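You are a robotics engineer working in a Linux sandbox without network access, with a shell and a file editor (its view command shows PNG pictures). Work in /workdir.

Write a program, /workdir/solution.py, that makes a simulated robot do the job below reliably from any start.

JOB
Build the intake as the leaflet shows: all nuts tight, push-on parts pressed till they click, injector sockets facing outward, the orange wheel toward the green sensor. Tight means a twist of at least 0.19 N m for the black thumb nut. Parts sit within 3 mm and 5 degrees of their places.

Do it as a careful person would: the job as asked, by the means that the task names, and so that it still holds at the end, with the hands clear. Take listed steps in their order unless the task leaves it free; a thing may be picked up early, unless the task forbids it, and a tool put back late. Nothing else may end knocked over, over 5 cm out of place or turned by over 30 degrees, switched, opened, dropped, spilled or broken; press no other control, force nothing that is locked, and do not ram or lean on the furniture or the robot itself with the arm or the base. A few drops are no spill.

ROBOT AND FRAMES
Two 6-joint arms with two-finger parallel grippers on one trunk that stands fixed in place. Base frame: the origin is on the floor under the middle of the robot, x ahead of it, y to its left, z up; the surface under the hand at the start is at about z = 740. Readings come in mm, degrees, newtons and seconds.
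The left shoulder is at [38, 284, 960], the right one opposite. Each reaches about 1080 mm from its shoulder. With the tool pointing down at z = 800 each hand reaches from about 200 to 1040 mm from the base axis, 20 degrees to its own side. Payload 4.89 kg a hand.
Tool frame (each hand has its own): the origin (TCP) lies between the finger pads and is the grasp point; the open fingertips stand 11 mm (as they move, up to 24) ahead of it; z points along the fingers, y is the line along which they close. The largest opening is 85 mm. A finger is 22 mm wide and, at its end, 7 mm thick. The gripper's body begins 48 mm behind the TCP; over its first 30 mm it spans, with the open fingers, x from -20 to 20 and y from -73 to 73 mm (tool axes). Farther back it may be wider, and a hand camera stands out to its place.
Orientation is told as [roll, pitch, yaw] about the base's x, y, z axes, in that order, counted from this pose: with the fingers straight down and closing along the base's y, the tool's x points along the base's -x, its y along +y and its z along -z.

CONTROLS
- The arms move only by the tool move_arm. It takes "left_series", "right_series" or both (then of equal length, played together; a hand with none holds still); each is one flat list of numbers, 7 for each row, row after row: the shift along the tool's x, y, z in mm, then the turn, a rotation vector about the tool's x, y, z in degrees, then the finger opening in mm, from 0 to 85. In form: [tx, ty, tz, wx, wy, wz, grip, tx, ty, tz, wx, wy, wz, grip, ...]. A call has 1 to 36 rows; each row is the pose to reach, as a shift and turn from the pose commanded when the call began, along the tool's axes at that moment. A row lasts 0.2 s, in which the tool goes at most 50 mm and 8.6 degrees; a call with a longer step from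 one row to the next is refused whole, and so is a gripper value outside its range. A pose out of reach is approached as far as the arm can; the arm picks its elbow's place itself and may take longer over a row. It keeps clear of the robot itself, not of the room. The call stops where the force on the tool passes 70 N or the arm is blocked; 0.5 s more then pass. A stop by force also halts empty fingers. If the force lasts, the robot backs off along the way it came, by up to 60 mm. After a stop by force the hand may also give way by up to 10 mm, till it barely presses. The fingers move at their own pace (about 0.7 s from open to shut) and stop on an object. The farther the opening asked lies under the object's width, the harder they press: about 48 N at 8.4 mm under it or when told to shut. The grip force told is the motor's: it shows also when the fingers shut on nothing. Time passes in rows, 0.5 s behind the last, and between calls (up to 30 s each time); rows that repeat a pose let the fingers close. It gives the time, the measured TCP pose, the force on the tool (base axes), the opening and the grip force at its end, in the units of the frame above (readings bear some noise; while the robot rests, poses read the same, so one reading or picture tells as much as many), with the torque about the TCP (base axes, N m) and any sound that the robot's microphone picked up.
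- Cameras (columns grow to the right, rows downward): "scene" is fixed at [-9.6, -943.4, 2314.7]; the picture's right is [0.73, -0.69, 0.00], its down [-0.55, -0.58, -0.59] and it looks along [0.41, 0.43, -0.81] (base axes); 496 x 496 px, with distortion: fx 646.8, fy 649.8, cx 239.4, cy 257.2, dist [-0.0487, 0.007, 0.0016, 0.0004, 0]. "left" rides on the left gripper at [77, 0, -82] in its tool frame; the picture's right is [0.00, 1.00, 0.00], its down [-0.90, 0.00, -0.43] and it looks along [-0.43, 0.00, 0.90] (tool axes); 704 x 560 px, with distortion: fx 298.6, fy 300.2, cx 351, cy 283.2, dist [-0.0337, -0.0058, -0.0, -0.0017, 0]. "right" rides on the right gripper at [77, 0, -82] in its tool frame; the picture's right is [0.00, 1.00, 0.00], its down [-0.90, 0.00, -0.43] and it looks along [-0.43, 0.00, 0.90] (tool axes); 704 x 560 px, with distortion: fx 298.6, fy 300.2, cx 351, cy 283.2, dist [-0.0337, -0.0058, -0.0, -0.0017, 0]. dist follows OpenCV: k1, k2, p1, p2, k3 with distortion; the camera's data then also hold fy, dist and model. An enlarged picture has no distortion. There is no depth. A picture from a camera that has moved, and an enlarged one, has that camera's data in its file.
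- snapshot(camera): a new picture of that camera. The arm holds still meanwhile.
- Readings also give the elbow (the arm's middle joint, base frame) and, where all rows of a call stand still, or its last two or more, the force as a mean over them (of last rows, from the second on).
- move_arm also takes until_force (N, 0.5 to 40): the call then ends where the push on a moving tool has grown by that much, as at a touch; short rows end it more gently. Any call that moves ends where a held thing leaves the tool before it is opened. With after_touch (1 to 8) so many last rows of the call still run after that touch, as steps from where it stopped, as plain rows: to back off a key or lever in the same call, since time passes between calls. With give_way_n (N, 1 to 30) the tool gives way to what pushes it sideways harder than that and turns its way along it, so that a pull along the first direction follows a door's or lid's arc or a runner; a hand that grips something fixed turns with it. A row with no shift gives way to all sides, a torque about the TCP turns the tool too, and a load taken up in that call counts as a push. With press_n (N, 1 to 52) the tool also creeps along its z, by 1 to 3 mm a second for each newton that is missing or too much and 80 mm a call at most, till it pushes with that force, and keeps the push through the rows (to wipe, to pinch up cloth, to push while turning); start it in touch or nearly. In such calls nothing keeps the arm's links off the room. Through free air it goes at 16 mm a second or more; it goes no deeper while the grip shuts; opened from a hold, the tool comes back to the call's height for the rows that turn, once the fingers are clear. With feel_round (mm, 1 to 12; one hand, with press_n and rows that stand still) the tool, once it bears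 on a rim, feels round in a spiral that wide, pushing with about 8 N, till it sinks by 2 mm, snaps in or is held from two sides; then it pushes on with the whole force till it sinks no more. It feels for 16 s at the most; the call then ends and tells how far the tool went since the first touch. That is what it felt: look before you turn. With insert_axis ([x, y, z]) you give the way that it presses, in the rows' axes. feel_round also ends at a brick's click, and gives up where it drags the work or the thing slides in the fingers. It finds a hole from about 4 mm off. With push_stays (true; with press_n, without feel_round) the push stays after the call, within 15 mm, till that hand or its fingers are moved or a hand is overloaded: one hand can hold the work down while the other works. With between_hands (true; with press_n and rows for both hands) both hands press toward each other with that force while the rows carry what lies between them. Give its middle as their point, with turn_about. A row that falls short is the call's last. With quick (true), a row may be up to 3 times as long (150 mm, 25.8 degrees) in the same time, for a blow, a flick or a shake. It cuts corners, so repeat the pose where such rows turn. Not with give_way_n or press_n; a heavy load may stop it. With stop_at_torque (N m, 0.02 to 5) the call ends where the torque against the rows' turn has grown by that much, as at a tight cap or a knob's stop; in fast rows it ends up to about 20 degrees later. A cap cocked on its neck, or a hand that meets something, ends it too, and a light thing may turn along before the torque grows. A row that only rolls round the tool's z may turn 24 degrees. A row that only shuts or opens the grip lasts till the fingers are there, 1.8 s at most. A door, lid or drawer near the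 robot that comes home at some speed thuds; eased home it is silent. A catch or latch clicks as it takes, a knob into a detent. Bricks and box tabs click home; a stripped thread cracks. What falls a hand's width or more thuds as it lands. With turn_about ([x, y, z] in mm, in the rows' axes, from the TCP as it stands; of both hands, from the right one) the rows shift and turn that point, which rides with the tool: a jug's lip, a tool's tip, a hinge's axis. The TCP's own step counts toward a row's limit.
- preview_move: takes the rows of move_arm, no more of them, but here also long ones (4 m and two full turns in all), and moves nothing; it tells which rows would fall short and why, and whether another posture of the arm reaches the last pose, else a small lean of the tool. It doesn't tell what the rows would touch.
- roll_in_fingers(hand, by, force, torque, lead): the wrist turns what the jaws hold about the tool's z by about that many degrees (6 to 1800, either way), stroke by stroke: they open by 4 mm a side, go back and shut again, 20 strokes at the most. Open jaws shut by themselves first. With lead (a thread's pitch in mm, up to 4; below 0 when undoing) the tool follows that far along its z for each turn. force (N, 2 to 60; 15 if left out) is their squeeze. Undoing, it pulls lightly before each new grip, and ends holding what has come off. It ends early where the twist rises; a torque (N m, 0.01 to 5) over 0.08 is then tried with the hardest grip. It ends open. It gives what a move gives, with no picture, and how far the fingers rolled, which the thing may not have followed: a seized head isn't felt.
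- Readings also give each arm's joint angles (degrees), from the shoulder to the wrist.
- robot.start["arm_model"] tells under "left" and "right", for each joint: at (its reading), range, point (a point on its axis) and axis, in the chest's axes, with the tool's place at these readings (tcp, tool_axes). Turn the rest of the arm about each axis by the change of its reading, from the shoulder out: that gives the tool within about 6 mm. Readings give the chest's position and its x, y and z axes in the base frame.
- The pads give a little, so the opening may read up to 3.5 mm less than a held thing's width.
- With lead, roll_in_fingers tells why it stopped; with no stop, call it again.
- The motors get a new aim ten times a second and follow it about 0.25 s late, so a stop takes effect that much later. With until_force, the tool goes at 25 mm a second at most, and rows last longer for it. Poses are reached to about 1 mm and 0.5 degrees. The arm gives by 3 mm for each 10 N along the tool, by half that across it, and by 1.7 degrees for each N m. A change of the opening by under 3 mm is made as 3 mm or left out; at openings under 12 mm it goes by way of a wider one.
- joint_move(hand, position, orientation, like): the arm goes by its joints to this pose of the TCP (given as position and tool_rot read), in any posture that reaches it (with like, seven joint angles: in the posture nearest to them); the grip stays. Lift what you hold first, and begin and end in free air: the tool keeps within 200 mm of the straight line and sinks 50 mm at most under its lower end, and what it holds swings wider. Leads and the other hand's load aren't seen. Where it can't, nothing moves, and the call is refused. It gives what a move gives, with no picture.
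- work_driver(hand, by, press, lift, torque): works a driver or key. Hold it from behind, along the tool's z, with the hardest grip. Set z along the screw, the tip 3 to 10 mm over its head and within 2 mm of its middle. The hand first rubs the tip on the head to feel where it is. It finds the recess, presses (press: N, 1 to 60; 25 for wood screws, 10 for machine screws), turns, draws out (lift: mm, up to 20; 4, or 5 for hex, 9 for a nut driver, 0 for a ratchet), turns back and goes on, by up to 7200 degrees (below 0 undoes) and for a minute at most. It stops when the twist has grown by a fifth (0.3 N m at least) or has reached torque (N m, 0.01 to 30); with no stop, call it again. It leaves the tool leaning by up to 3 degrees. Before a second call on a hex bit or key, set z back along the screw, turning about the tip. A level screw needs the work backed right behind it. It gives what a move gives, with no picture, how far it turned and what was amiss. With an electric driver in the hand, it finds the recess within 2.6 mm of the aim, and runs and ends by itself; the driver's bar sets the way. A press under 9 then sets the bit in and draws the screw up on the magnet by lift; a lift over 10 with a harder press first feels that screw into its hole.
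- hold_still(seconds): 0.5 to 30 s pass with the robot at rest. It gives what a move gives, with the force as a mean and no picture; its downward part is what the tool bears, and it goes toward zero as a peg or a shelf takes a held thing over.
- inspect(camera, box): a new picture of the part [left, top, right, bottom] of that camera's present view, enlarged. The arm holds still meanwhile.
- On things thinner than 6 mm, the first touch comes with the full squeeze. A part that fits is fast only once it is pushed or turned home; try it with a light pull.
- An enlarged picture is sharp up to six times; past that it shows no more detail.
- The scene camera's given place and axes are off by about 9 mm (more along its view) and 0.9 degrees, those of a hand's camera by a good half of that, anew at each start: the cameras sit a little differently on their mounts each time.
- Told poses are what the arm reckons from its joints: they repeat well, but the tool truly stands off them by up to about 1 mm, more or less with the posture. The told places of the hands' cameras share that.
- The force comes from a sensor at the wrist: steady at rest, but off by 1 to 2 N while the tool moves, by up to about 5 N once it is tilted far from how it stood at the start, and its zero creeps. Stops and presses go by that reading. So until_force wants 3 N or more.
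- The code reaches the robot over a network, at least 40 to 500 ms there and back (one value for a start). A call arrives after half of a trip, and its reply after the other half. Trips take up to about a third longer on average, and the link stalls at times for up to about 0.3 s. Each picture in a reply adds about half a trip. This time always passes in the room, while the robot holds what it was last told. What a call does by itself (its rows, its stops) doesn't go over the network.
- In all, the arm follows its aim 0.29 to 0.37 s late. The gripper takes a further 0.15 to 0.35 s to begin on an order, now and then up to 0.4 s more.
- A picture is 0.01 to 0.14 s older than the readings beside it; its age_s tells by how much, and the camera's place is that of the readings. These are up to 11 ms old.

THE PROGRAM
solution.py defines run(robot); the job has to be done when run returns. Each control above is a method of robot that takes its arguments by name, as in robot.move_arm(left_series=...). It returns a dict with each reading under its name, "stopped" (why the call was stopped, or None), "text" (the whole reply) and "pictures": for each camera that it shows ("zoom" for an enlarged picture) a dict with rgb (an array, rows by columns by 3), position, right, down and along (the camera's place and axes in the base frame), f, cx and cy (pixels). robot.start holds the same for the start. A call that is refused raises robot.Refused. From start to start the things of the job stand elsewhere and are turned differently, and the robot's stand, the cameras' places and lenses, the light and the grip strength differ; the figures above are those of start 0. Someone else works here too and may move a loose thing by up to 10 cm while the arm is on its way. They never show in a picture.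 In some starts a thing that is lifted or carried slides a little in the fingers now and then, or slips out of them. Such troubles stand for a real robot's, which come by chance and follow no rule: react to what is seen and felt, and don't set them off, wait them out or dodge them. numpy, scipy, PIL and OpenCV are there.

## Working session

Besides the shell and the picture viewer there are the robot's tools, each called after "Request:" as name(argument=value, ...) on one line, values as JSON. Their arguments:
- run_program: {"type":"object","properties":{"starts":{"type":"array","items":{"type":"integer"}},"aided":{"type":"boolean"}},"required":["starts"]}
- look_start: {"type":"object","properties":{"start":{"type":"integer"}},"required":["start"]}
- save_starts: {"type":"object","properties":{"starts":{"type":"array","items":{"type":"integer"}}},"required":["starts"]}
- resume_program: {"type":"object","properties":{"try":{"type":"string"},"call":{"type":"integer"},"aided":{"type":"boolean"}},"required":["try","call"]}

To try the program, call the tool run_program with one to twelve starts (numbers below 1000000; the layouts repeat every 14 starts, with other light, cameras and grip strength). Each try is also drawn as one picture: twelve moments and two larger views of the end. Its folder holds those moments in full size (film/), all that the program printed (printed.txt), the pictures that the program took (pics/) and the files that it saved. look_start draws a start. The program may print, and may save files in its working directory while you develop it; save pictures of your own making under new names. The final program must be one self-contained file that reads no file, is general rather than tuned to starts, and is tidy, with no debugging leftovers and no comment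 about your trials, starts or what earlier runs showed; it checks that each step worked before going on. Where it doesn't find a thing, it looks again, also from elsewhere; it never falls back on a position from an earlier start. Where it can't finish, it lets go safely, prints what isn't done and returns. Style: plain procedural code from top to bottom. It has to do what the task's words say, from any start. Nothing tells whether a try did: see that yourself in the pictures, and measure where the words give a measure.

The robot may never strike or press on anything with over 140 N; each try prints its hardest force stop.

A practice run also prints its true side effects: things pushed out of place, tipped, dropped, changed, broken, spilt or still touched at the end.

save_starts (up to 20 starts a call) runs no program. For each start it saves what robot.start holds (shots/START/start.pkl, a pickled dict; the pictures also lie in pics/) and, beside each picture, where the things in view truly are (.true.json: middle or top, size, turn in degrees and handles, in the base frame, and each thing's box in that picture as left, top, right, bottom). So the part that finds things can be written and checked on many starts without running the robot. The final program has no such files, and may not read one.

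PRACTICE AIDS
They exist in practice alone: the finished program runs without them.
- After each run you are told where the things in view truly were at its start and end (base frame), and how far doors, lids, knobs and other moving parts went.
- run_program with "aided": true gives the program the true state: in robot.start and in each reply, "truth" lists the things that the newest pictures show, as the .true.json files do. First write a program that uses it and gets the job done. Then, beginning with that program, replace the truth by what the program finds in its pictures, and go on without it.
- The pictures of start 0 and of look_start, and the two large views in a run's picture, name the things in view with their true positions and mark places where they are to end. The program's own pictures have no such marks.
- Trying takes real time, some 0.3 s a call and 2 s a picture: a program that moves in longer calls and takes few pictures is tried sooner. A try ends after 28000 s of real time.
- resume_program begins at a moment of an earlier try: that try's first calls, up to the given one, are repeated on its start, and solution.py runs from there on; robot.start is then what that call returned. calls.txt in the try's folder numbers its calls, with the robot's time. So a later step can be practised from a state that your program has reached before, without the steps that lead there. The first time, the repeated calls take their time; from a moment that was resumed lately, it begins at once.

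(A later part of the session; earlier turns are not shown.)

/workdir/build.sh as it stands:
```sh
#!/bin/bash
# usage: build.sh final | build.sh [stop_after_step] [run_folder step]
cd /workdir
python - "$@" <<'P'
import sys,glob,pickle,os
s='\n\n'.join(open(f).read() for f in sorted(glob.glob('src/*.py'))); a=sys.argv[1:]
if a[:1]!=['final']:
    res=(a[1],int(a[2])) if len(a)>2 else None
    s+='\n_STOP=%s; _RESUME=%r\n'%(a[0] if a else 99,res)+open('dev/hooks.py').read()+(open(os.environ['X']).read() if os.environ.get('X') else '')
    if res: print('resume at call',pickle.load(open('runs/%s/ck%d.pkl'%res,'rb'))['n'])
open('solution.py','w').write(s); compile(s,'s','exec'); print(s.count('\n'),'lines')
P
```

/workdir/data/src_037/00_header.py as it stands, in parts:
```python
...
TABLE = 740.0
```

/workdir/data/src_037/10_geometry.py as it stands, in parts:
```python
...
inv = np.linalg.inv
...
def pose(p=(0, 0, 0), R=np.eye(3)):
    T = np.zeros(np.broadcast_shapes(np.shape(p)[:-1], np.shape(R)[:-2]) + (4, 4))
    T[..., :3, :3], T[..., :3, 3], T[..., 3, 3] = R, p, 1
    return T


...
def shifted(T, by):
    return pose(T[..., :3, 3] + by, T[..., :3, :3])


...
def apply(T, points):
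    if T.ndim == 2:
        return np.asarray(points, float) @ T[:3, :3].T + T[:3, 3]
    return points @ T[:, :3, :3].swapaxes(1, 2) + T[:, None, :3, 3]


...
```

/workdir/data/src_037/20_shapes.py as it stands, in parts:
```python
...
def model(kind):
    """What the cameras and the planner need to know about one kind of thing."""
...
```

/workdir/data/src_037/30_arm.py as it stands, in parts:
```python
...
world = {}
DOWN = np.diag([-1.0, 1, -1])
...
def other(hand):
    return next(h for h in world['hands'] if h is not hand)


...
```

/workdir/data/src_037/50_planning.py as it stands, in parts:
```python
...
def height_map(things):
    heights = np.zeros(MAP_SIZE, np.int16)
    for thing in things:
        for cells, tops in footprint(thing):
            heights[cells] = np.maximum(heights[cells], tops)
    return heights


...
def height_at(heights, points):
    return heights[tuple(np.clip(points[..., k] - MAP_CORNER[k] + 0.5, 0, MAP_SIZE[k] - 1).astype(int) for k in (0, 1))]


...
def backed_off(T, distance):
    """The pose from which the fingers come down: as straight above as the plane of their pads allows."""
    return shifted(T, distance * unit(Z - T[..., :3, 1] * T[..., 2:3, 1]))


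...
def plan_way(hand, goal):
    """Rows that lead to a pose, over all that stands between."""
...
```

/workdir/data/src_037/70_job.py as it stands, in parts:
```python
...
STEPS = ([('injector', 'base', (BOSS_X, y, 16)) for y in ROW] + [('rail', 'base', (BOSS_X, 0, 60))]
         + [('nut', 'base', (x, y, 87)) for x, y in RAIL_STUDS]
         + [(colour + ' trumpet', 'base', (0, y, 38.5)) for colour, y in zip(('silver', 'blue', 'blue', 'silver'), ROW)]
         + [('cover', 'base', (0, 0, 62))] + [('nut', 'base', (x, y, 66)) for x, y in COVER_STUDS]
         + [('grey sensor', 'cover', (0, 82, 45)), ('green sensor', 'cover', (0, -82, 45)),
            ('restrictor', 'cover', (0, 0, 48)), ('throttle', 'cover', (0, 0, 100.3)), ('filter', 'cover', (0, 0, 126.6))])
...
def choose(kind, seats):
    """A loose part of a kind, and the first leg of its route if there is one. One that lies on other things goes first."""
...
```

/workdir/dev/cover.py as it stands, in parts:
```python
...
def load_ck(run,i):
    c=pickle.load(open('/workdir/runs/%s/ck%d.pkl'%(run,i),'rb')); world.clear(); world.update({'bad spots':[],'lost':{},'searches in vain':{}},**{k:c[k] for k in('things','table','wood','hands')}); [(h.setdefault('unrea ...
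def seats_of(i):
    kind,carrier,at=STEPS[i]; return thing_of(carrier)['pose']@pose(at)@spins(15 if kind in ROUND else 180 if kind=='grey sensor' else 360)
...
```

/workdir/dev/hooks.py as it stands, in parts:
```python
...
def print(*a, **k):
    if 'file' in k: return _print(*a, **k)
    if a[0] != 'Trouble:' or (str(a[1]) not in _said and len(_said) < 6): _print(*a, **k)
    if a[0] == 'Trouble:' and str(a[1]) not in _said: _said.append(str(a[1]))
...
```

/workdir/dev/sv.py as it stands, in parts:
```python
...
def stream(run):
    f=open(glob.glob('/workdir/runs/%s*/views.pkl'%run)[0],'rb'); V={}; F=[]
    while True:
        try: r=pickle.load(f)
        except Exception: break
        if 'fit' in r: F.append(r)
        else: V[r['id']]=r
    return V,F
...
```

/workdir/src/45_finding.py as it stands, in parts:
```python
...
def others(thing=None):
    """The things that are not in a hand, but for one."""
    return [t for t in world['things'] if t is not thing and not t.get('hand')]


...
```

Request:
resume_program(try="037_start83", call=381)

```text
start 83: the program ran to its end; ended at 1700 s after 170 calls; force stops 0; side effects: none; picture: runs/039_start83/film.png
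truly, at the start (base frame, mm): red fuel rail middle [731.0, -85.0, 754.0], turned 90.0 degrees; carbon plenum cover middle [627.0, -104.0, 769.0], turned -88.0 degrees; short silver trumpet middle [907.0, -344.0, 758.0], turned 4.0 degrees; long blue trumpet middle [950.0, -146.0, 767.0], turned 89.0 degrees; long blue trumpet middle [965.0, -432.0, 767.0], turned -146.0 degrees; short silver trumpet middle [702.0, -373.0, 758.0], turned -89.0 degrees; fuel injector middle [626.0, 199.0, 748.0], turned -87.0 degrees; fuel injector middle [724.0, 171.0, 748.0], turned -98.0 degrees; fuel injector middle [659.0, 259.0, 748.0], turned -126.0 degrees; fuel injector middle [955.0, 0.0, 748.0], turned -6.0 degrees; black thumb nut middle [924.0, 365.0, 747.0], turned 122.0 degrees; black thumb nut middle [705.0, 381.0, 747.0], turned 110.0 degrees; black thumb nut middle [697.0, 129.0, 747.0], turned 98.0 degrees; black thumb nut middle [652.0, 394.0, 747.0], turned 161.0 degrees; grey pressure sensor middle [938.0, -277.0, 750.0], turned -13.0 degrees; green temperature sensor middle [612.0, -452.0, 749.0], turned -89.0 degrees
truly, at the end (base frame, mm): red fuel rail middle [766.0, -78.0, 813.0], turned -90.0 degrees; carbon plenum cover middle [1010.0, -107.0, 769.0], turned -87.0 degrees; short silver trumpet middle [850.0, -161.0, 804.0], turned -166.0 degrees; long blue trumpet middle [858.0, -102.0, 805.0], turned 119.0 degrees; long blue trumpet middle [952.0, -170.0, 763.0], turned 10.0 degrees; short silver trumpet middle [858.0, 26.0, 796.0], turned -134.0 degrees; fuel injector middle [775.0, 26.0, 782.0], turned -90.0 degrees; fuel injector middle [775.0, -102.0, 782.0], turned -90.0 degrees; fuel injector middle [775.0, -38.0, 782.0], turned -90.0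 degrees; fuel injector middle [775.0, -166.0, 782.0], turned -89.0 degrees; black thumb nut middle [924.0, 365.0, 747.0], turned 122.0 degrees; black thumb nut middle [705.0, 381.0, 747.0], turned 110.0 degrees; black thumb nut middle [752.0, -134.0, 834.0], turned 167.0 degrees; black thumb nut middle [752.0, -6.0, 834.0], turned -132.0 degrees; grey pressure sensor middle [938.0, -277.0, 750.0], turned -13.0 degrees; green temperature sensor middle [612.0, -452.0, 749.0], turned -89.0 degrees
Trouble: the cover slipped out
Trouble: no cover is to be seen
FAILED ('cover', 'base', (0, 0, 62))
Not done: cover, nut, nut, grey sensor, green sensor, restrictor, throttle, filter
```

```bash
cd /workdir && grep "DROP\|SLIP\|TROUBLE\|grasp \|REPLY\|examine\|look_for\|check_seated\|PRESS" runs/039_start83/log.txt | cut -c1-170 | head -70;  X=dev/x9.py ./build.sh 4 037_start78 4
```

```text
 382 1147.2  examine cover[ 626. -104.  769.] leg[right w40 (6, 4, 0) last=True cost4.1]
 387 1154.7   grasp right cover[ 627. -104.  769.] [ 627.  -103.8  810.7]l0 40
 391 1167.2  DROP cover [  1.4  -4.7 138.2]
 392 1169.7  TROUBLE the cover slipped out
 393 1172.0  look_for cover
 398 1184.7     examine cover[878. -71. 837.]
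 408 1258.9  examine cover[878. -71. 837.] leg[right w40 (6, 4, 0) last=True cost7.0]
 419 1324.9   grasp right cover[879. -71. 838.] [882.2 -72.9 880.5]l2 40
 423 1334.0  DROP cover [ 15.9   3.8 132. ]
 424 1336.4  TROUBLE the cover slipped out
 425 1338.7  look_for cover
 432 1357.9     examine cover[968. -72. 842.]
 492 1540.9  look_for cover
 550 1696.0  TROUBLE no cover is to be seen
 550 1696.0  TROUBLE no cover is to be seen
 550 1696.0  TROUBLE no cover is to be seen
 550 1696.0  TROUBLE no cover is to be seen
 550 1696.0  TROUBLE no cover is to be seen
 550 1696.0  TROUBLE no cover is to be seen
 550 1696.0  TROUBLE no cover is to be seen
 550 1696.0  TROUBLE no cover is to be seen
 550 1696.0  TROUBLE no cover is to be seen
 550 1696.0  TROUBLE no cover is to be seen
resume at call 195
2247 lines
```

```bash
cd /workdir && sed -n '/^ 423/,/^ 550/p' runs/039_start83/log.txt | grep -v " 0 $\|fit " | cut -c1-210 | head -40; python dev/sv.py 039_start83 $(python - <<'E'
exec(open('/workdir/dev/sv.py').read().split("if __name__")[0])
V,F=stream('039_start83'); ids=[i for i in sorted(V) if i>425]; print(*['%dr'%i for i in ids[:2]+ids[2:8:2]+[i for i in ids if i>492][:1]])
E
)
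```

```text
 423 1334.0  DROP cover [ 15.9   3.8 132. ]
 424 1336.4  TROUBLE the cover slipped out
 424 1336.4  lose cover[877. -66. 901.]
 425 1338.7  === STEP 11 cover cpu 105
 425 1338.7  look_for cover
 425 1338.7   look_round cover[877. -66. 901.] 130
 432 1357.9    search cover [428, 432] 1 -0.57(0.20)@1032,-120,769/0
 432 1357.9    search cover [428, 432] 1 -0.57(0.20)@1032,-120,769/0
 432 1357.9    search_perched cover[877. -66. 901.] (dict,dict) n21 130
 432 1357.9     search cover [428, 432] 13 0.43(0.34)@968,-72,842/53 0.35(0.43)@1033,-115,826/46 0.27(0.27)@997,-91,851/49 0.23(0.38)@1029,-106,834/41 0.22(0.33)@1013,-74,774/48
 432 1357.9    check_doubtful cover n12
 432 1357.9     examine cover[968. -72. 842.]
 436 1379.7      search cover [436, 435] 3 0.30(0.16)@994,-92,769/0 -0.56(0.19)@986,-85,769/0 -0.79(0.17)@985,-66,769/0
 436 1379.7      search cover [435] 3 -0.38(0.17)@1039,-111,769/0 -0.49(0.19)@1034,-89,769/0 -0.84(0.17)@1009,-138,769/0
 436 1379.7      search_perched cover[968. -72. 842.] (dict,dict) n21 25
 436 1379.7       search cover [436, 435] 13 0.61(0.41)@1016,-68,828/61 0.59(0.30)@979,-121,918/59 0.58(0.38)@992,-71,835/69 0.53(0.33)@1003,-74,851/61 0.50(0.36)@1011,-102,787/66
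 439 1395.5      search cover [435, 439, 438] 2 0.26(0.16)@990,-91,769/0 -0.77(0.17)@977,-61,769/0
 439 1395.5      search cover [438] 1 -0.93(0.21)@957,-160,769/0
 439 1395.5      search_perched cover[968. -72. 842.] n4 n21 25
 439 1395.5       search cover [435, 439, 438] 13 0.37(0.39)@994,-131,817/38 0.35(0.42)@962,-121,841/38 0.34(0.33)@1026,-78,792/38 0.31(0.29)@1025,-62,792/37 0.29(0.37)@994,-125,817/38
 439 1395.5      -> False
 457 1449.4   search cover [453, 455, 457] 1 -0.68(0.17)@1034,-117,769/0
 468 1477.7   search cover [463, 466, 468] 4 0.28(0.21)@1011,-102,769/0 -0.51(0.15)@992,-26,769/0 -0.54(0.13)@1013,-132,769/0 -0.81(0.15)@1096,-207,769/0
 480 1510.6   search cover [475, 478, 480] 5 0.12(0.06)@566,-702,769/0 -0.11(0.13)@890,-181,769/0 -0.48(0.15)@1039,-65,769/0 -0.60(0.14)@1072,-114,769/0 -0.84(0.11)@1104,-122,769/0
 492 1540.9  look_for cover
 492 1540.9   look_round cover[877. -66. 901.] 210
 498 1559.5    search_perched cover[877. -66. 901.] (dict,dict) n21 210
 498 1559.5     search cover [495, 498] 13 0.39(0.40)@985,-75,873/52 0.36(0.43)@1050,-139,813/50 0.30(0.34)@1006,-60,777/56 0.29(0.32)@1028,-73,796/49 0.20(0.39)@1020,-92,833/51
 498 1559.5    check_doubtful cover n10
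 526 1632.3   search cover [521, 524, 526] 4 0.22(0.21)@1012,-106,769/0 -0.54(0.13)@1014,-136,769/0 -0.60(0.15)@1070,13,769/0 -0.62(0.14)@1001,-154,769/0
 538 1665.2   search cover [533, 536, 538] 4 -0.07(0.16)@918,-195,769/0 -0.42(0.13)@1093,-120,769/0 -0.46(0.20)@1085,-73,769/0 -0.51(0.14)@1039,-67,769/0
```

View /workdir/v/a.png

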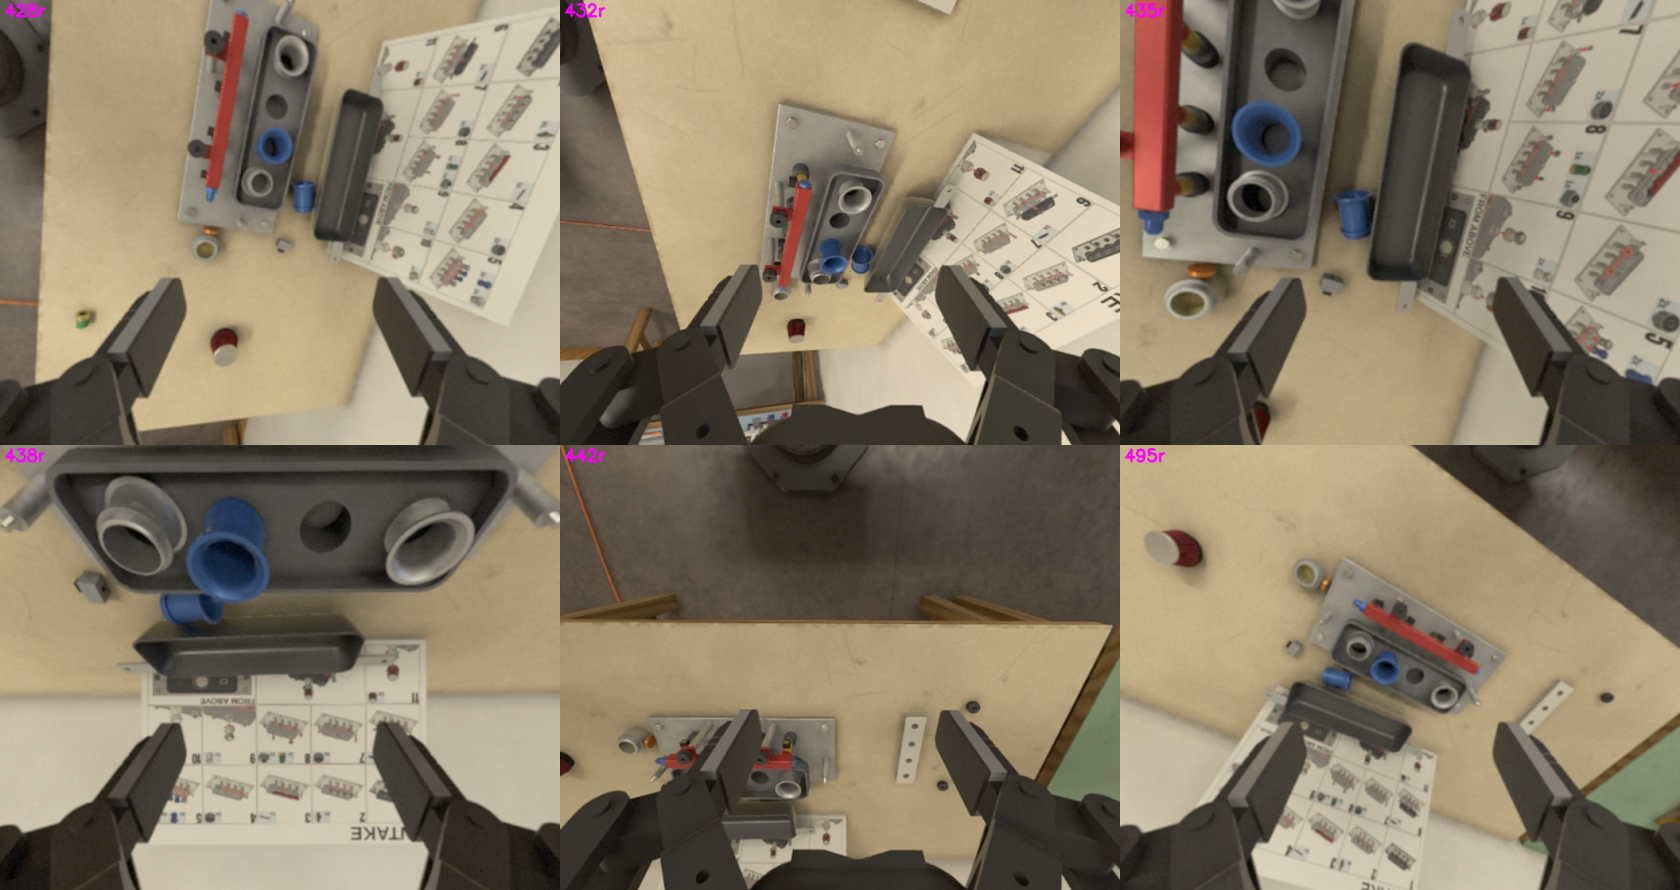

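```bash
cd /workdir && cat > dev/t_way.py <<'E'
exec(open('/workdir/dev/cover.py').read().split("if __name__")[0])
for run in ['037_start%d'%s for s in (83,78,76,79,81)]:
  for i in (2,4,6,9,11,12,14,15,16,17,18):
    try: load_ck(run,i)
    except Exception: continue
    kind=STEPS[i][0]; seats=seats_of(i)
    for t in world['things']: t.setdefault('tries',0)
    thing,leg=choose(kind,seats)
    if not leg or not leg['last'] or 'second' in leg: continue
    h=leg['hand']; o=other(h); o['aim']=pose([440,560*o['side'],TABLE+330],DOWN)
    h.update(aim=backed_off(thing['pose']@leg['hold'],25),held=thing,hold=inv(leg['hold']),opening=leg['width']); thing['hand']='x'
    rows=np.array(plan_way(h,shifted(leg['goal'],19*Z)@leg['hold'])); H=height_map(others())
    P=apply(rows@h['hold'],model(kind)['skin'][::5]); gap=(P[...,2]-np.maximum(height_at(H,P),TABLE)).min(1)
    print(run[-2:],kind,'low z',P[...,2].min(1).round().astype(int).tolist(),'max gap %.0f'%gap.max())
E
python dev/t_way.py | cut -c1-230; python dev/sv.py 039_start83 $(python - <<'E'
exec(open('/workdir/dev/sv.py').read().split("if __name__")[0])
V,F=stream('039_start83'); ids=[i for i in sorted(V) if 398<i<425]; print(*['%dr'%i for i in ids[0:6:2]])
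E
)
```

```text
83 rail low z [780, 795, 811, 827, 843, 859, 875, 874, 872, 871, 870, 869, 867, 866, 865, 863, 862, 860, 859, 858, 856, 855, 853, 852, 850, 849, 847, 846, 844, 843, 841, 840, 839, 832, 826, 819] max gap 135
83 nut low z [780, 795, 811, 827, 843, 859, 875, 873, 871, 869, 867, 865, 863, 861, 859, 857, 854, 852, 850, 847, 846] max gap 135
83 blue trumpet low z [780, 795, 810, 818, 825, 831, 836, 841, 842, 827, 820, 812, 805, 797] max gap 78
83 cover low z [780, 795, 810, 825, 840, 845, 850, 855, 860, 865, 870, 875, 880, 884, 888, 892, 895, 896, 881, 866, 851, 843, 836, 828, 821] max gap 115
78 rail low z [775, 785, 794, 803, 812, 821, 829, 838, 846, 854, 862, 870, 877, 885, 892, 894, 879, 864, 849, 841, 834, 826, 819] max gap 85
78 nut low z [780, 795, 810, 814, 819, 823, 827, 831, 836, 840, 844, 848, 852, 856, 860, 864, 868, 871, 875, 879, 882, 885, 888, 891, 876, 869, 861, 854, 846] max gap 102
78 blue trumpet low z [769, 774, 779, 783, 787, 791, 796, 800, 804, 808, 812, 816, 820, 824, 827, 831, 835, 838, 841, 843, 828, 820, 813, 805, 798] max gap 78
78 cover low z [780, 795, 811, 827, 843, 859, 875, 876, 877, 877, 877, 876, 875, 873, 870, 867, 866, 851, 843, 836, 828, 821] max gap 135
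78 nut low z [770, 775, 780, 786, 791, 796, 802, 807, 813, 818, 824, 829, 835, 841, 845, 838, 831, 825] max gap 95
78 throttle low z [774, 783, 793, 802, 812, 821, 831, 841, 851, 860, 871, 881, 891, 901, 911, 921, 932, 942, 952, 963, 966, 951, 944, 936, 929, 921] max gap 101
78 filter low z [775, 785, 791, 798, 804, 811, 817, 824, 831, 838, 844, 851, 858, 865, 871, 878, 884, 891, 897, 904, 910, 917, 923, 929, 936, 942, 948, 955, 960, 966, 968, 961, 954, 948] max gap 155
76 rail low z [777, 788, 800, 811, 823, 834, 845, 855, 866, 876, 886, 895, 905, 913, 922, 929, 913, 897, 881, 865, 849, 841, 834, 826, 819] max gap 125
76 nut low z [775, 785, 790, 795, 800, 805, 810, 815, 820, 825, 830, 835, 840, 844, 849, 854, 858, 863, 867, 871, 876, 880, 884, 888, 891, 876, 868, 861, 853, 846] max gap 131
76 blue trumpet low z [775, 785, 789, 793, 797, 800, 804, 808, 811, 815, 818, 822, 825, 828, 831, 834, 838, 841, 842, 827, 819, 812, 804, 797] max gap 69
76 cover low z [780, 795, 811, 827, 843, 859, 875, 876, 877, 877, 877, 876, 875, 873, 870, 866, 865, 850, 843, 835, 828, 820] max gap 135
76 nut low z [769, 773, 777, 781, 785, 790, 794, 799, 803, 808, 813, 818, 823, 828, 833, 838, 842, 845, 838, 831, 825] max gap 93
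76 throttle low z [775, 785, 795, 805, 815, 825, 835, 845, 855, 865, 874, 884, 894, 904, 914, 923, 933, 943, 952, 962, 966, 951, 943, 936, 928, 921] max gap 96
76 filter low z [773, 781, 789, 798, 807, 816, 826, 835, 845, 855, 865, 876, 886, 897, 907, 918, 929, 939, 949, 960, 970, 980, 990, 992, 977, 970, 962, 955, 947] max gap 115
79 rail low z [780, 795, 810, 825, 840, 839, 838, 837, 836, 835, 834, 834, 833, 833, 832, 832, 832, 832, 832, 833, 833, 834, 835, 836, 836, 837, 838, 839, 832, 826, 819] max gap 97
79 nut low z [780, 795, 810, 825, 840, 842, 844, 846, 848, 850, 852, 854, 856, 857, 859, 860, 861, 863, 864, 865, 866, 859, 853, 846] max gap 104
79 blue trumpet low z [780, 795, 810, 814, 817, 821, 824, 828, 831, 835, 838, 841, 842, 827, 820, 812, 805, 797] max gap 69
79 cover low z [780, 795, 811, 827, 843, 859, 875, 877, 878, 879, 880, 880, 879, 878, 875, 872, 867, 866, 851, 843, 836, 828, 821] max gap 137
79 nut low z [775, 785, 794, 804, 814, 824, 834, 844, 845, 838, 831, 825] max gap 84
79 throttle low z [775, 785, 790, 795, 802, 808, 814, 821, 828, 836, 843, 851, 860, 868, 877, 887, 896, 906, 916, 926, 936, 945, 955, 964, 966, 951, 944, 936, 929, 921] max gap 103
79 filter low z [776, 787, 798, 809, 820, 831, 842, 853, 864, 875, 887, 897, 908, 919, 930, 941, 952, 963, 973, 984, 992, 977, 970, 962, 955, 947] max gap 159
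81 rail low z [780, 795, 810, 816, 822, 828, 834, 840, 846, 853, 859, 865, 872, 878, 885, 891, 894, 879, 864, 849, 841, 834, 826, 819] max gap 88
81 nut low z [769, 774, 778, 783, 788, 792, 797, 802, 807, 812, 817, 822, 827, 832, 837, 842, 847, 852, 857, 862, 867, 872, 878, 883, 888, 891, 876, 868, 861, 853, 846] max gap 88
81 blue trumpet low z [780, 795, 810, 811, 811, 812, 812, 813, 813, 813, 814, 814, 815, 815, 816, 816, 809, 803, 796] max gap 72
81 cover low z [780, 795, 810, 825, 840, 845, 851, 856, 861, 865, 870, 875, 879, 883, 887, 891, 894, 879, 864, 849, 842, 834, 827, 819] max gap 105
81 nut low z [775, 785, 790, 795, 800, 805, 810, 816, 821, 827, 833, 838, 844, 837, 830, 824] max gap 78
81 throttle low z [775, 785, 792, 799, 807, 815, 823, 831, 839, 848, 857, 866, 875, 884, 894, 903, 913, 923, 932, 942, 951, 961, 965, 950, 943, 935, 928, 920] max gap 108
81 filter low z [780, 795, 810, 818, 827, 836, 845, 854, 864, 873, 883, 893, 903, 914, 924, 935, 945, 956, 967, 979, 990, 991, 976, 969, 961, 954, 946] max gap 123
```

View /workdir/v/a.png

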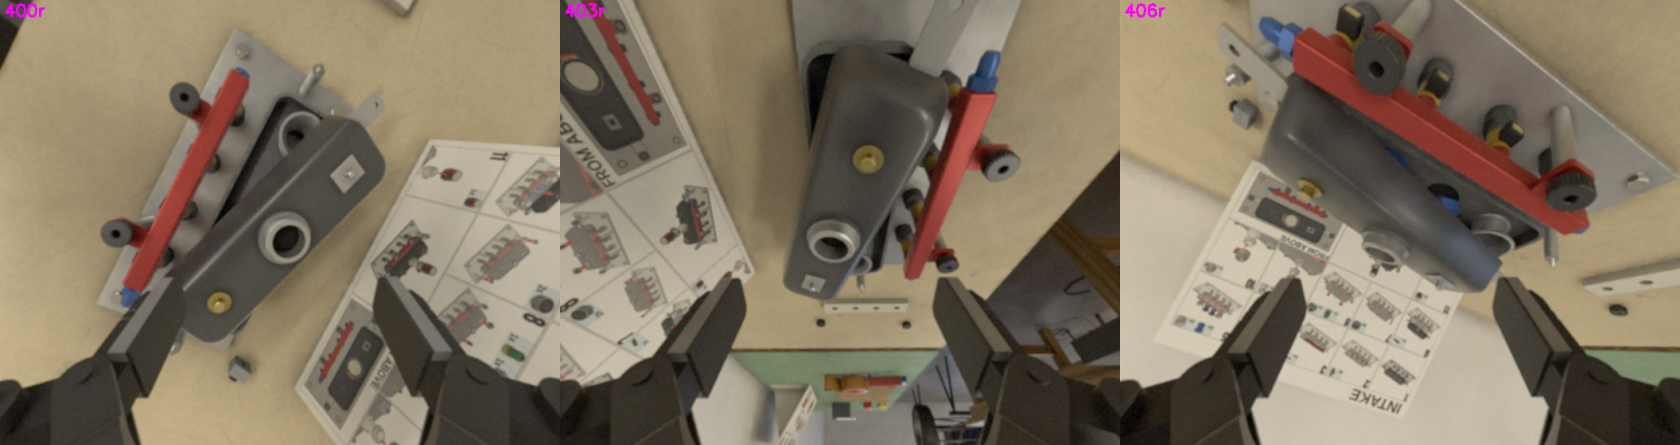

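```bash
cd /workdir; wc -l src/*.py; cat build.sh; ls runs | tail -20
```

```text
    17 src/00_header.py
   182 src/10_geometry.py
   151 src/20_shapes.py
   164 src/30_arm.py
   300 src/40_vision.py
   183 src/45_finding.py
   407 src/50_planning.py
   243 src/55_looking.py
   314 src/60_handling.py
   130 src/70_job.py
  2091 total
#!/bin/bash
# usage: build.sh final | build.sh [stop_after_step] [run_folder step]
cd /workdir
python - "$@" <<'P'
import sys,glob,pickle,os
s='\n\n'.join(open(f).read() for f in sorted(glob.glob('src/*.py'))); a=sys.argv[1:]
if a[:1]!=['final']:
    res=(a[1],int(a[2])) if len(a)>2 else None
    s+='\n_STOP=%s; _RESUME=%r\n'%(a[0] if a else 99,res)+open('dev/hooks.py').read()+(open(os.environ['X']).read() if os.environ.get('X') else '')
    if res: print('resume at call',pickle.load(open('runs/%s/ck%d.pkl'%res,'rb'))['n'])
open('solution.py','w').write(s); compile(s,'s','exec'); print(s.count('\n'),'lines')
P
033_start70
033_start71
033_start72
033_start73
034_start72
035_start64
036_start64
037_start74
037_start75
037_start76
037_start77
037_start78
037_start79
037_start80
037_start81
037_start82
037_start83
038_start83
039_start83
x72
```

```bash
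cd /workdir; cat src/70_job.py
```

```text
# ---------------------------------------------------------------- the job

# The leaflet's steps: the part, the thing that carries it, and its place there.
STEPS = ([('injector', 'base', (BOSS_X, y, 16)) for y in ROW] + [('rail', 'base', (BOSS_X, 0, 60))]
         + [('nut', 'base', (x, y, 87)) for x, y in RAIL_STUDS]
         + [(colour + ' trumpet', 'base', (0, y, 38.5)) for colour, y in zip(('silver', 'blue', 'blue', 'silver'), ROW)]
         + [('cover', 'base', (0, 0, 62))] + [('nut', 'base', (x, y, 66)) for x, y in COVER_STUDS]
         + [('grey sensor', 'cover', (0, 82, 45)), ('green sensor', 'cover', (0, -82, 45)),
            ('restrictor', 'cover', (0, 0, 48)), ('throttle', 'cover', (0, 0, 100.3)), ('filter', 'cover', (0, 0, 126.6))])


def route_for(thing, seats, rough=False):
    """The first leg of a part's route: by the usual holds unless told otherwise, with the hand as upright as can be."""
    upright, leaning = (1, 8) if thing['kind'] == 'nut' else (17, 32)
    ways = [(leaning, True)] * rough + [(upright, False), (leaning, False), (leaning, True)]
    return next(filter(None, (plan_route(thing, seats, *way) for way in ways)), None)


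def choose(kind, seats):
    """A loose part of a kind, and the first leg of its route if there is one. One that lies on other things goes first."""
    choices = []
    for thing in world['things']:
        if thing['kind'] == kind and thing['loose']:
            leg = route_for(thing, seats)
            cost = leg['cost'] + 10 * (not leg['last']) if leg else 100
            choices.append((cost + 5 * thing.setdefault('tries', 0) + 50 * at_rest(kind, thing['pose']), thing, leg))
    if not choices:
        raise Trouble(f'no {kind} is to be seen')
    return min(choices, key=lambda choice: choice[0])[1:]


def dislodge(thing):
    """Get a part that has no route away from its place: by turns, lay it aside by whatever hold there is, or drag it."""
    kind, P, maps = thing['kind'], thing['pose'], room_maps(height_map(others(thing)))
    leg = cheapest(pick for hand in world['hands'] for choice in (holds(kind), rough_holds(hand, kind, P))
                   for pick in picks(hand, choice, P, maps))
    if leg and thing['tries'] % 2 == 0:
        come_over(thing, leg)
        pick_up(thing, leg)
        lay_aside(leg['hand'])
    else:
        drag(thing)


def fetch(kind, seats):
    """Take a part in hand in a way that suits its seat, but leave a nut that is on its stud already.

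    Gives the part and the leg that leads to the seat.
    """
    thing, leg = choose(kind, seats)
    thing['tries'] += 1
    for stop in range(5):
        if leg:
            set_grip(leg['hand'], leg['width'] + 2 * leg['pick_room'][0])
        if not examine(thing, leg):
            lose(thing)
            raise Trouble(f'the {kind} is not where it seemed to be')
        leg = route_for(thing, seats, rough=stop == 0 and thing['tries'] % 3 == 0)
        if not leg:
            if thing['tries'] > 1:
                dislodge(thing)
            break
        come_over(thing, leg)
        if kind == 'nut' and same_pose(kind, thing['pose'], shifted(seats[0], 4 * Z), 7, 10):
            return thing, dict(leg, goal=seats[0])
        pick_up(thing, leg)
        if 'second' in leg:
            hand_over(leg['hand'], leg['second'])
        if leg['last']:
            return thing, leg.get('second', leg)
        put_down(leg['hand'], leg['goal'], leg['room'][0])
        leg = route_for(thing, seats)
    raise Trouble(f'the {kind} cannot be taken from where it lies')


def do_step(kind, carrier, at):
    look_for_missing()
    support = thing_of(carrier)
    seats = support['pose'] @ pose(at) @ spins(15 if kind in ROUND else 180 if kind == 'grey sensor' else 360)
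    thing, leg = fetch(kind, seats)
    hand, seat = leg['hand'], leg['goal']
    if hand['held']:
        seat = insert(hand, support, inv(support['pose']) @ seat, leg['room'][0])
    if kind == 'nut':
        tighten(hand, thing, seat)
    check_seated(hand, thing, seat)


def keep_trying(action, *arguments):
    """Do something, starting afresh after trouble. Tells whether it got done."""
    for _ in range(12):
        try:
            recover()
            action(*arguments)
            return True
        except (Trouble, world['robot'].Refused, ValueError, IndexError) as trouble:
            print('Trouble:', trouble)
    return False


def get_ready():
    for hand in world['hands']:
        calibrate(hand)
    survey()


def clear_hands():
    for hand in world['hands']:
        park(hand)


def set_up(robot):
    world.update({'robot': robot, 'things': [], 'lost': {}, 'searches in vain': {}, 'bad spots': [], 'clicks': 0,
                  'wood': np.log([200, 165, 115], dtype=np.float32)})
    world['hands'] = [dict(name=name, side=side, shoulder=np.array([60, 420 * side, 960]), mount=CAMERA, held=None, grip=85,
                           unreached=[], lens=robot.start['pictures'][name]) for name, side in (('left', 1), ('right', -1))]
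    take_readings(robot.start)
    for hand in world['hands']:
        hand.update({'aim': hand['tool'], 'told mount': inv(hand['tool']) @ told_camera(hand['lens'])})


def run(robot):
    cv2.setNumThreads(1)
    set_up(robot)
    left_to_do = list(STEPS)
    if keep_trying(get_ready):
        while left_to_do and keep_trying(do_step, *left_to_do[0]):
            left_to_do.pop(0)
    keep_trying(clear_hands)
    print('Not done: ' + ', '.join(step[0] for step in left_to_do) if left_to_do else 'The intake is built.')
```

```bash
cd /workdir; cat src/60_handling.py
```

```text
# ---------------------------------------------------------------- handling the parts

# The push-on parts: the height of their top, and the opening at which the fingertips bear on it.
PUSH_ON = {'injector': (52, 0), 'grey sensor': (25, 0), 'green sensor': (26, 0), 'restrictor': (62, 30),
           'throttle': (36.2, 30), 'filter': (54, 24)}
# Parts may touch from this height over their seats on, and are jammed if they stay higher than that.
ENTRY, JAMMED = 12, 3.3
NUT_TORQUE, OVER_NUT = 0.3, 32
NUDGES = [(0, 0), (0, 0), (1.2, 0), (-1.2, 0), (0, 1.2), (0, -1.2), (2.4, 0), (-2.4, 0)]


def held_pose(hand):
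    return hand['tool'] @ hand['hold']


def grasp(hand, thing, T, width):
    """Come down on a part with the open fingers and shut them on it; gently on the soft filter."""
    start, soft = hand['aim'], thing['kind'] == 'filter'
    if feel_down(hand, T, 8) < 2:
        opening, error = hand['grip'], inv(hand['tool']) @ T
        set_grip(hand, width - 9 if soft else 0)
        felt = np.clip(width - 1, hand['opening'], hand['opening'] + 4 * soft)
        if abs(felt + 1 - width) < 4 and hand['squeeze'] > 8:
            hold = pose(error[:3, 3] * [1, 0, 1], rot(rotvec(error) * Y)) @ inv(T) @ thing['pose']
            hand.update(held=thing, hold=hold, width=felt, warned=False)
            thing['hand'] = hand['name']
            return
        set_grip(hand, opening)
    move_straight(hand, start)
    raise Trouble(f'the fingers missed the {thing["kind"]}')


def come_over(thing, leg):
    """Bring the open fingers over a part, and have a last look at it."""
    hand, m = leg['hand'], model(thing['kind'])
    park(other(hand))
    set_grip(hand, leg['width'] + 2 * leg['pick_room'][0])
    travel(hand, backed_off(thing['pose'] @ leg['hold'], 22))
    view = take_view(hand, centre_of(thing), m['radius'] + 15)
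    found, quality = fit_edges(m, thing['pose'], [view], (2, 2, 0.1, 0.05, 0.05, 0.5), others(thing), count=900)
    if quality > 0.35:
        thing['pose'] = found
    elif thing['tries'] < 4 and len(visible_edges(m, thing['pose'], view, others(thing))) > 50:
        raise Trouble(f'the {thing["kind"]} is no longer at its place')


def pick_up(thing, leg):
    T = thing['pose'] @ leg['hold']
    grasp(leg['hand'], thing, T, leg['width'])
    move_straight(leg['hand'], backed_off(T, 25), 12)


def let_go(hand, gap):
    """Open the fingers and lift them off the part."""
    thing, hand['held'] = hand['held'], None
    thing.update(pose=held_pose(hand), hand=None)
    set_grip(hand, hand['width'] + 1 + 2 * gap)
    move_straight(hand, backed_off(hand['aim'], 28), 12)


def look_at_held(hand):
    """Measure how the part lies in the fingers; it may have slid or swung between the pads. Gives the picture."""
    kind = hand['held']['kind']
    view = take_view(hand, apply(held_pose(hand), model(kind)['centre'] * 0.6), model(kind)['radius'] + 18)
    pivot = apply(inv(hand['hold']), (fingertip(hand['width']) - 5) * Z)
    T, quality = fit_likely(kind, view['tool'] @ hand['hold'], view, (0.6, 0.25, 0.6, 0.3, 1), (1.5, 0.3, 5, 0.5, 7),
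                            axes=view['tool'][:3, :3], centre=pivot)
    if quality > 0.25:
        hand['hold'] = inv(view['tool']) @ T
    return view


def put_down(hand, goal, gap):
    """Set the held part on the table. After a touch at the wrong height it is tried once more, elsewhere."""
    thing = hand['held']
    travel(hand, shifted(goal, 45 * Z) @ inv(hand['hold']))
    note_changes(take_view(hand))
    look_at_held(hand)
    T = goal @ inv(hand['hold'])
    move_straight(hand, shifted(T, 40 * Z))
    if abs(feel_down(hand, shifted(T, -8 * Z), 4) - 8) > 5 and not hand['warned']:
        hand['warned'] = True
        world['bad spots'].append(goal[:3, 3])
        move_straight(hand, shifted(T, 45 * Z), 12)
        raise Trouble('the table was not felt where it should be')
    let_go(hand, gap)
    thing.update(pose=on_the_table(thing['kind'], thing['pose']), stops=[goal, *thing.get('stops', [])[:3]])


def drag(thing):
    """Press the shut fingertips on a part that no hold suits, and drag it to a better place."""
    plan = plan_drag(thing)
    if plan:
        hand, T, way = plan
        park(other(hand))
        set_grip(hand, 0)
        travel(hand, shifted(T, 20 * Z))
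        if feel_to(hand, shifted(T, -4 * Z), 4):
            pressed = shifted(hand['aim'], -2 * Z)
            send(hand, [pressed, *line(pressed, shifted(pressed, way), 5)])
            thing['pose'] = shifted(thing['pose'], way)
        move_straight(hand, shifted(hand['aim'], 25 * Z), 12)


def hand_over(giver, leg):
    """Pass the held part to the other hand."""
    taker, thing = leg['hand'], giver['held']
    m = model(thing['kind'])
    place = meeting(giver, inv(giver['hold']), leg['hold'])
    if place is None:
        raise Trouble('the hands cannot meet')
    travel(giver, place @ inv(giver['hold']))
    look_at_held(giver)
    set_grip(taker, leg['width'] + 11)
    travel(taker, held_pose(giver) @ leg['hold'] @ pose(-110 * Z))
    move_straight(taker, held_pose(giver) @ leg['hold'] @ pose(-38 * Z))
    view = take_view(taker, apply(held_pose(giver), m['centre']), m['radius'] + 15)
    thing['pose'], quality = fit_edges(m, held_pose(giver), [view], (1.2, 1.2, 0.8, 1, 1, 3), (), taker['tool'][:3, :3], 3000)
    T = thing['pose'] @ leg['hold']
    try:
        move_straight(taker, T @ pose(-30 * Z))
        grasp(taker, thing, T, leg['width'])
    except Trouble:
        move_straight(taker, T @ pose(-110 * Z))
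        raise
    giver['held'] = None
    set_grip(giver, giver['width'] + 10)
    move_straight(giver, giver['aim'] @ pose(-110 * Z))
    park(giver)


def line_up(hand, support, place, first):
    """Bring the held part over its place on the support, by sight. Gives the seat's pose as this arm finds it."""
    thing, seat = hand['held'], support['pose'] @ place
    m, above = dict(model(support['kind']), centre=place[:3, 3]), (ENTRY + 7) * Z
    for again in range(3):
        T = shifted(seat, above) @ inv(hand['hold'])
        if not in_range(joints_for(hand, T)) or lean(T) > 35:
            raise Trouble(f'the {thing["kind"]} has swung too far in the fingers')
        (travel if first and not again else move_straight)(hand, T)
        views = [look_at_held(hand), take_view(hand)]
        known = others(support) + [dict(thing, pose=views[0]['tool'] @ hand['hold'])]
        found, quality = fit_edges(m, support['pose'], views[::-1], (0.7, 0.7, 0.35, 0.3, 0.3, 0.3), known, count=300)
        seat = (found if quality > 0.2 else support['pose']) @ place
        if quality > GOOD_FIT:
            support['pose'] = between(support['pose'], found, 0.3)
        if same_pose(thing['kind'], shifted(seat, above), held_pose(hand), 3, 3):
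            break
    return seat


def press(hand, home, force, give=2.5, jammed=JAMMED):
    """Push the tool down to `home`, yielding sideways, till it clicks, jams, slides or bears the force."""
    move_straight(hand, shifted(home, (ENTRY + 2) * Z))
    rest, world['clicks'] = hand['force'], 0
    feel_to(hand, shifted(home, -2 * Z), 4)
    for _ in range(40):
        push, height = hand['force'] - rest, (hand['tool'] - home)[2, 3]
        if world['clicks'] or height < -give or push[2] > (force if height < jammed else min(force, 22)):
            break
        step = np.r_[np.clip(0.13 * push[:2], -1, 1), -2.5 if push[2] < 20 else -1.6]
        if send(hand, [shifted(hand['aim'], step)] * 2):
            break
    send(hand, line(hand['aim'], shifted(hand['tool'], -0.5 * Z), 6))


def nearest_hold(hand, thing, seat, choice, most_lean):
    """Of some holds on a seated part, the one that the hand can take most upright and with little turning; None if none."""
    options = [dict(hand=hand, hold=G, width=width, cost=cost + lean(G) / 3 + norm(rotvec(inv(hand['aim']) @ seat @ G)) / 30)
               for G, width, cost in choice if lean(G) < most_lean]
    leg = carry(options, seat[None], room_maps(height_map(others(thing))), most_lean)
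    return leg and leg['hold']


def press_on_top(hand, thing, seat):
    """Press a part that the fingers could not push home with the fingertips from above."""
    height, opening = PUSH_ON[thing['kind']]
    poses = pinch(height, opening, ANY_SPIN, (0, -7.5, 7.5, -15, 15), (0,))[0][0]
    hold = nearest_hold(hand, thing, seat, [(G, opening, 0) for G in poses], 17)
    if hold is not None:
        home = seat @ hold
        move_straight(hand, shifted(home if (hand['aim'] - home)[2, 3] > 10 else hand['aim'], 25 * Z))
        set_grip(hand, opening)
        press(hand, home, 60, 9, 2 * JAMMED)
        move_straight(hand, shifted(hand['aim'], 22 * Z), 12)
        set_grip(hand, hand['width'] + 10)


def about_nut(hand, T, degrees):
    """A tool pose turned clockwise about the axis of the held nut."""
    axis = pose((T @ hand['hold'])[:3, 3])
    return axis @ turn(np.multiply.outer(degrees, -Z)) @ inv(axis) @ T


def start_thread(hand, home):
    """Set the nut on its stud and give it a first turn under a light push. Tells whether it then holds."""
    angles, over = np.arange(5, 171, 5), shifted(home, ENTRY * Z)
    back, ahead = (5 * np.cumprod(in_range(joints_for(hand, about_nut(hand, over, way * angles)))).sum() for way in (-1, 1))
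    back = np.clip(110 - ahead, 0, back)
    move_straight(hand, about_nut(hand, over, -back))
    feel_to(hand, shifted(about_nut(hand, home, -back), -2 * Z), 4)
    angles = np.linspace(0, back + ahead, 23)
    send(hand, shifted(about_nut(hand, hand['aim'], angles), -np.outer(1.5 + angles / 360, Z)))
    turned = hand['aim']
    caught = feel_to(hand, shifted(turned, 7 * Z), 7)
    if caught:
        send(hand, line(hand['aim'], shifted(turned, 1.5 * Z)))
    return caught


def roll_tight(hand):
    """Roll the nut between the fingers till the twist stops it, and lift them off. Tells whether it came tight."""
    for _ in range(5):
        reply = take_readings(world['robot'].roll_in_fingers(hand=hand['name'], by=1080, lead=1.0, torque=NUT_TORQUE))
        hand.update(aim=hand['tool'], grip=hand['opening'])
        if reply['stopped']:
            break
    set_grip(hand, max(hand['grip'], OVER_NUT))
    move_straight(hand, shifted(hand['aim'], 28 * Z), 12)
    return 'torque asked' in (reply['stopped'] or '')


def tighten(hand, thing, seat):
    """Stand the hand squarely over a nut that is on its stud, and run it down. The strokes need a bent elbow."""
    set_grip(hand, OVER_NUT)
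    for least_elbow in (16, 20, 0, 0):
        thing['pose'] = pose(thing['pose'][:3, 3], seat[:3, :3])
        low = shifted(thing['pose'], (seat - thing['pose'])[2, 3] * Z)
        bent = joints_for(hand, low @ holds('nut')[0])[:, 2] > least_elbow
        hold = nearest_hold(hand, thing, low, itertools.compress(zip(*holds('nut')), bent), 8)
        if hold is not None:
            move_straight(hand, thing['pose'] @ hold, 8)
            if roll_tight(hand):
                thing['pose'] = seat
                return
            view = take_view(hand, centre_of(thing), 35)
            thing['pose'], quality = fit_likely('nut', thing['pose'], view, (0.5, 0.5, 1.5, 0.5, 0.5), (1, 1, 3, 2, 2), others(thing))
            if quality < 0.4:
                break
    raise Trouble('the nut did not come tight')


def insert(hand, support, place, gap):
    """Put the held part in its place and press it home, or start a nut on its stud. Gives the seat's pose."""
    thing = hand['held']
    kind = thing['kind']
    for attempt, nudge in enumerate(NUDGES):
        seat = line_up(hand, support, place, attempt == 0)
        home = seat @ inv(hand['hold'])
        home = shifted(home, home[:3, :2] @ nudge * [1, 1, 0])
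        if kind == 'nut':
            if start_thread(hand, home):
                hand['held'] = None
                thing.update(pose=held_pose(hand), hand=None)
                return seat
        else:
            press(hand, home, 42 if kind in PUSH_ON else 14)
            if kind in PUSH_ON and not world['clicks']:
                look_at_held(hand)
            if world['clicks'] or (held_pose(hand) - seat)[2, 3] < JAMMED:
                let_go(hand, gap)
                if kind in PUSH_ON and not world['clicks']:
                    press_on_top(hand, thing, seat)
                    if not world['clicks']:
                        raise Trouble(f'the {kind} did not click')
                return seat
        move_straight(hand, shifted(hand['aim'], 12 * Z), 4)
    raise Trouble(f'the {kind} does not go in')


def check_seated(hand, thing, seat):
    """Look whether a part that has been let go sits in its place; from other sides too if it seems not to."""
    kind, m, views = thing['kind'], model(thing['kind']), []
    while hand:
        views.append(take_view(hand, apply(seat, m['centre']), m['radius'] + 18))
        found, quality = fit_likely(kind, seat, views[-1], (0.5, 0.5, 0.7, 0.5, 0.5), (0.7, 0.7, 3, 2, 2), others(thing))
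        if quality > 0.4:
            thing['pose'] = found
            if same_pose(kind, found, seat, 3.3, 4.5):
                thing.update(pose=shifted(found, (seat - found)[2, 3] * Z) if kind == 'cover' else seat, loose=False)
                return
        hand = len(views) < 3 and go_and_see(world['hands'], apply(seat, m['spots'][:30]), 150 + m['radius'] / 2, earlier=views)
    raise Trouble(f'the {kind} does not sit right')


def lay_aside(hand):
    """Put the held part down at a free spot, as it rests or else as it hangs in the upright hand."""
    kind, heights = hand['held']['kind'], height_map(others())
    maps = room_maps(heights)
    hanging = pose(R=DOWN) @ hand['hold']
    lowest = min(apply(hanging, model(kind)['corners'])[:, 2].min(), -fingertip(hand['width']) - 3)
    fallback = [pose(spot - lowest * Z) @ spins(30) @ hanging for spot, _ in free_spots(heights, 6)]
    for goals in itertools.chain(resting_goals(kind, heights), fallback):
        T = goals @ inv(hand['hold'])
        cost = stance_cost(hand, T) + np.where(lean(T) < 63, lean(T) / 30, np.inf)
        for i in np.argsort(cost)[:4]:
            if cost[i] < np.inf and room_at(hand, T[i], hand['width'], maps):
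                return put_down(hand, goals[i], 5)
    raise Trouble(f'there is no room for the {kind}')


def recover():
    """After trouble: give up parts that have slipped out, and put down those still held."""
    for hand in world['hands']:
        hand['aim'] = hand['tool']
        if has_lost(hand):
            thing, hand['held'] = hand['held'], None
            thing.update(pose=held_pose(hand), hand=None)
            lose(thing)
            set_grip(hand, 40)
    for hand in world['hands']:
        if hand['held']:
            park(other(hand))
            lay_aside(hand)
```

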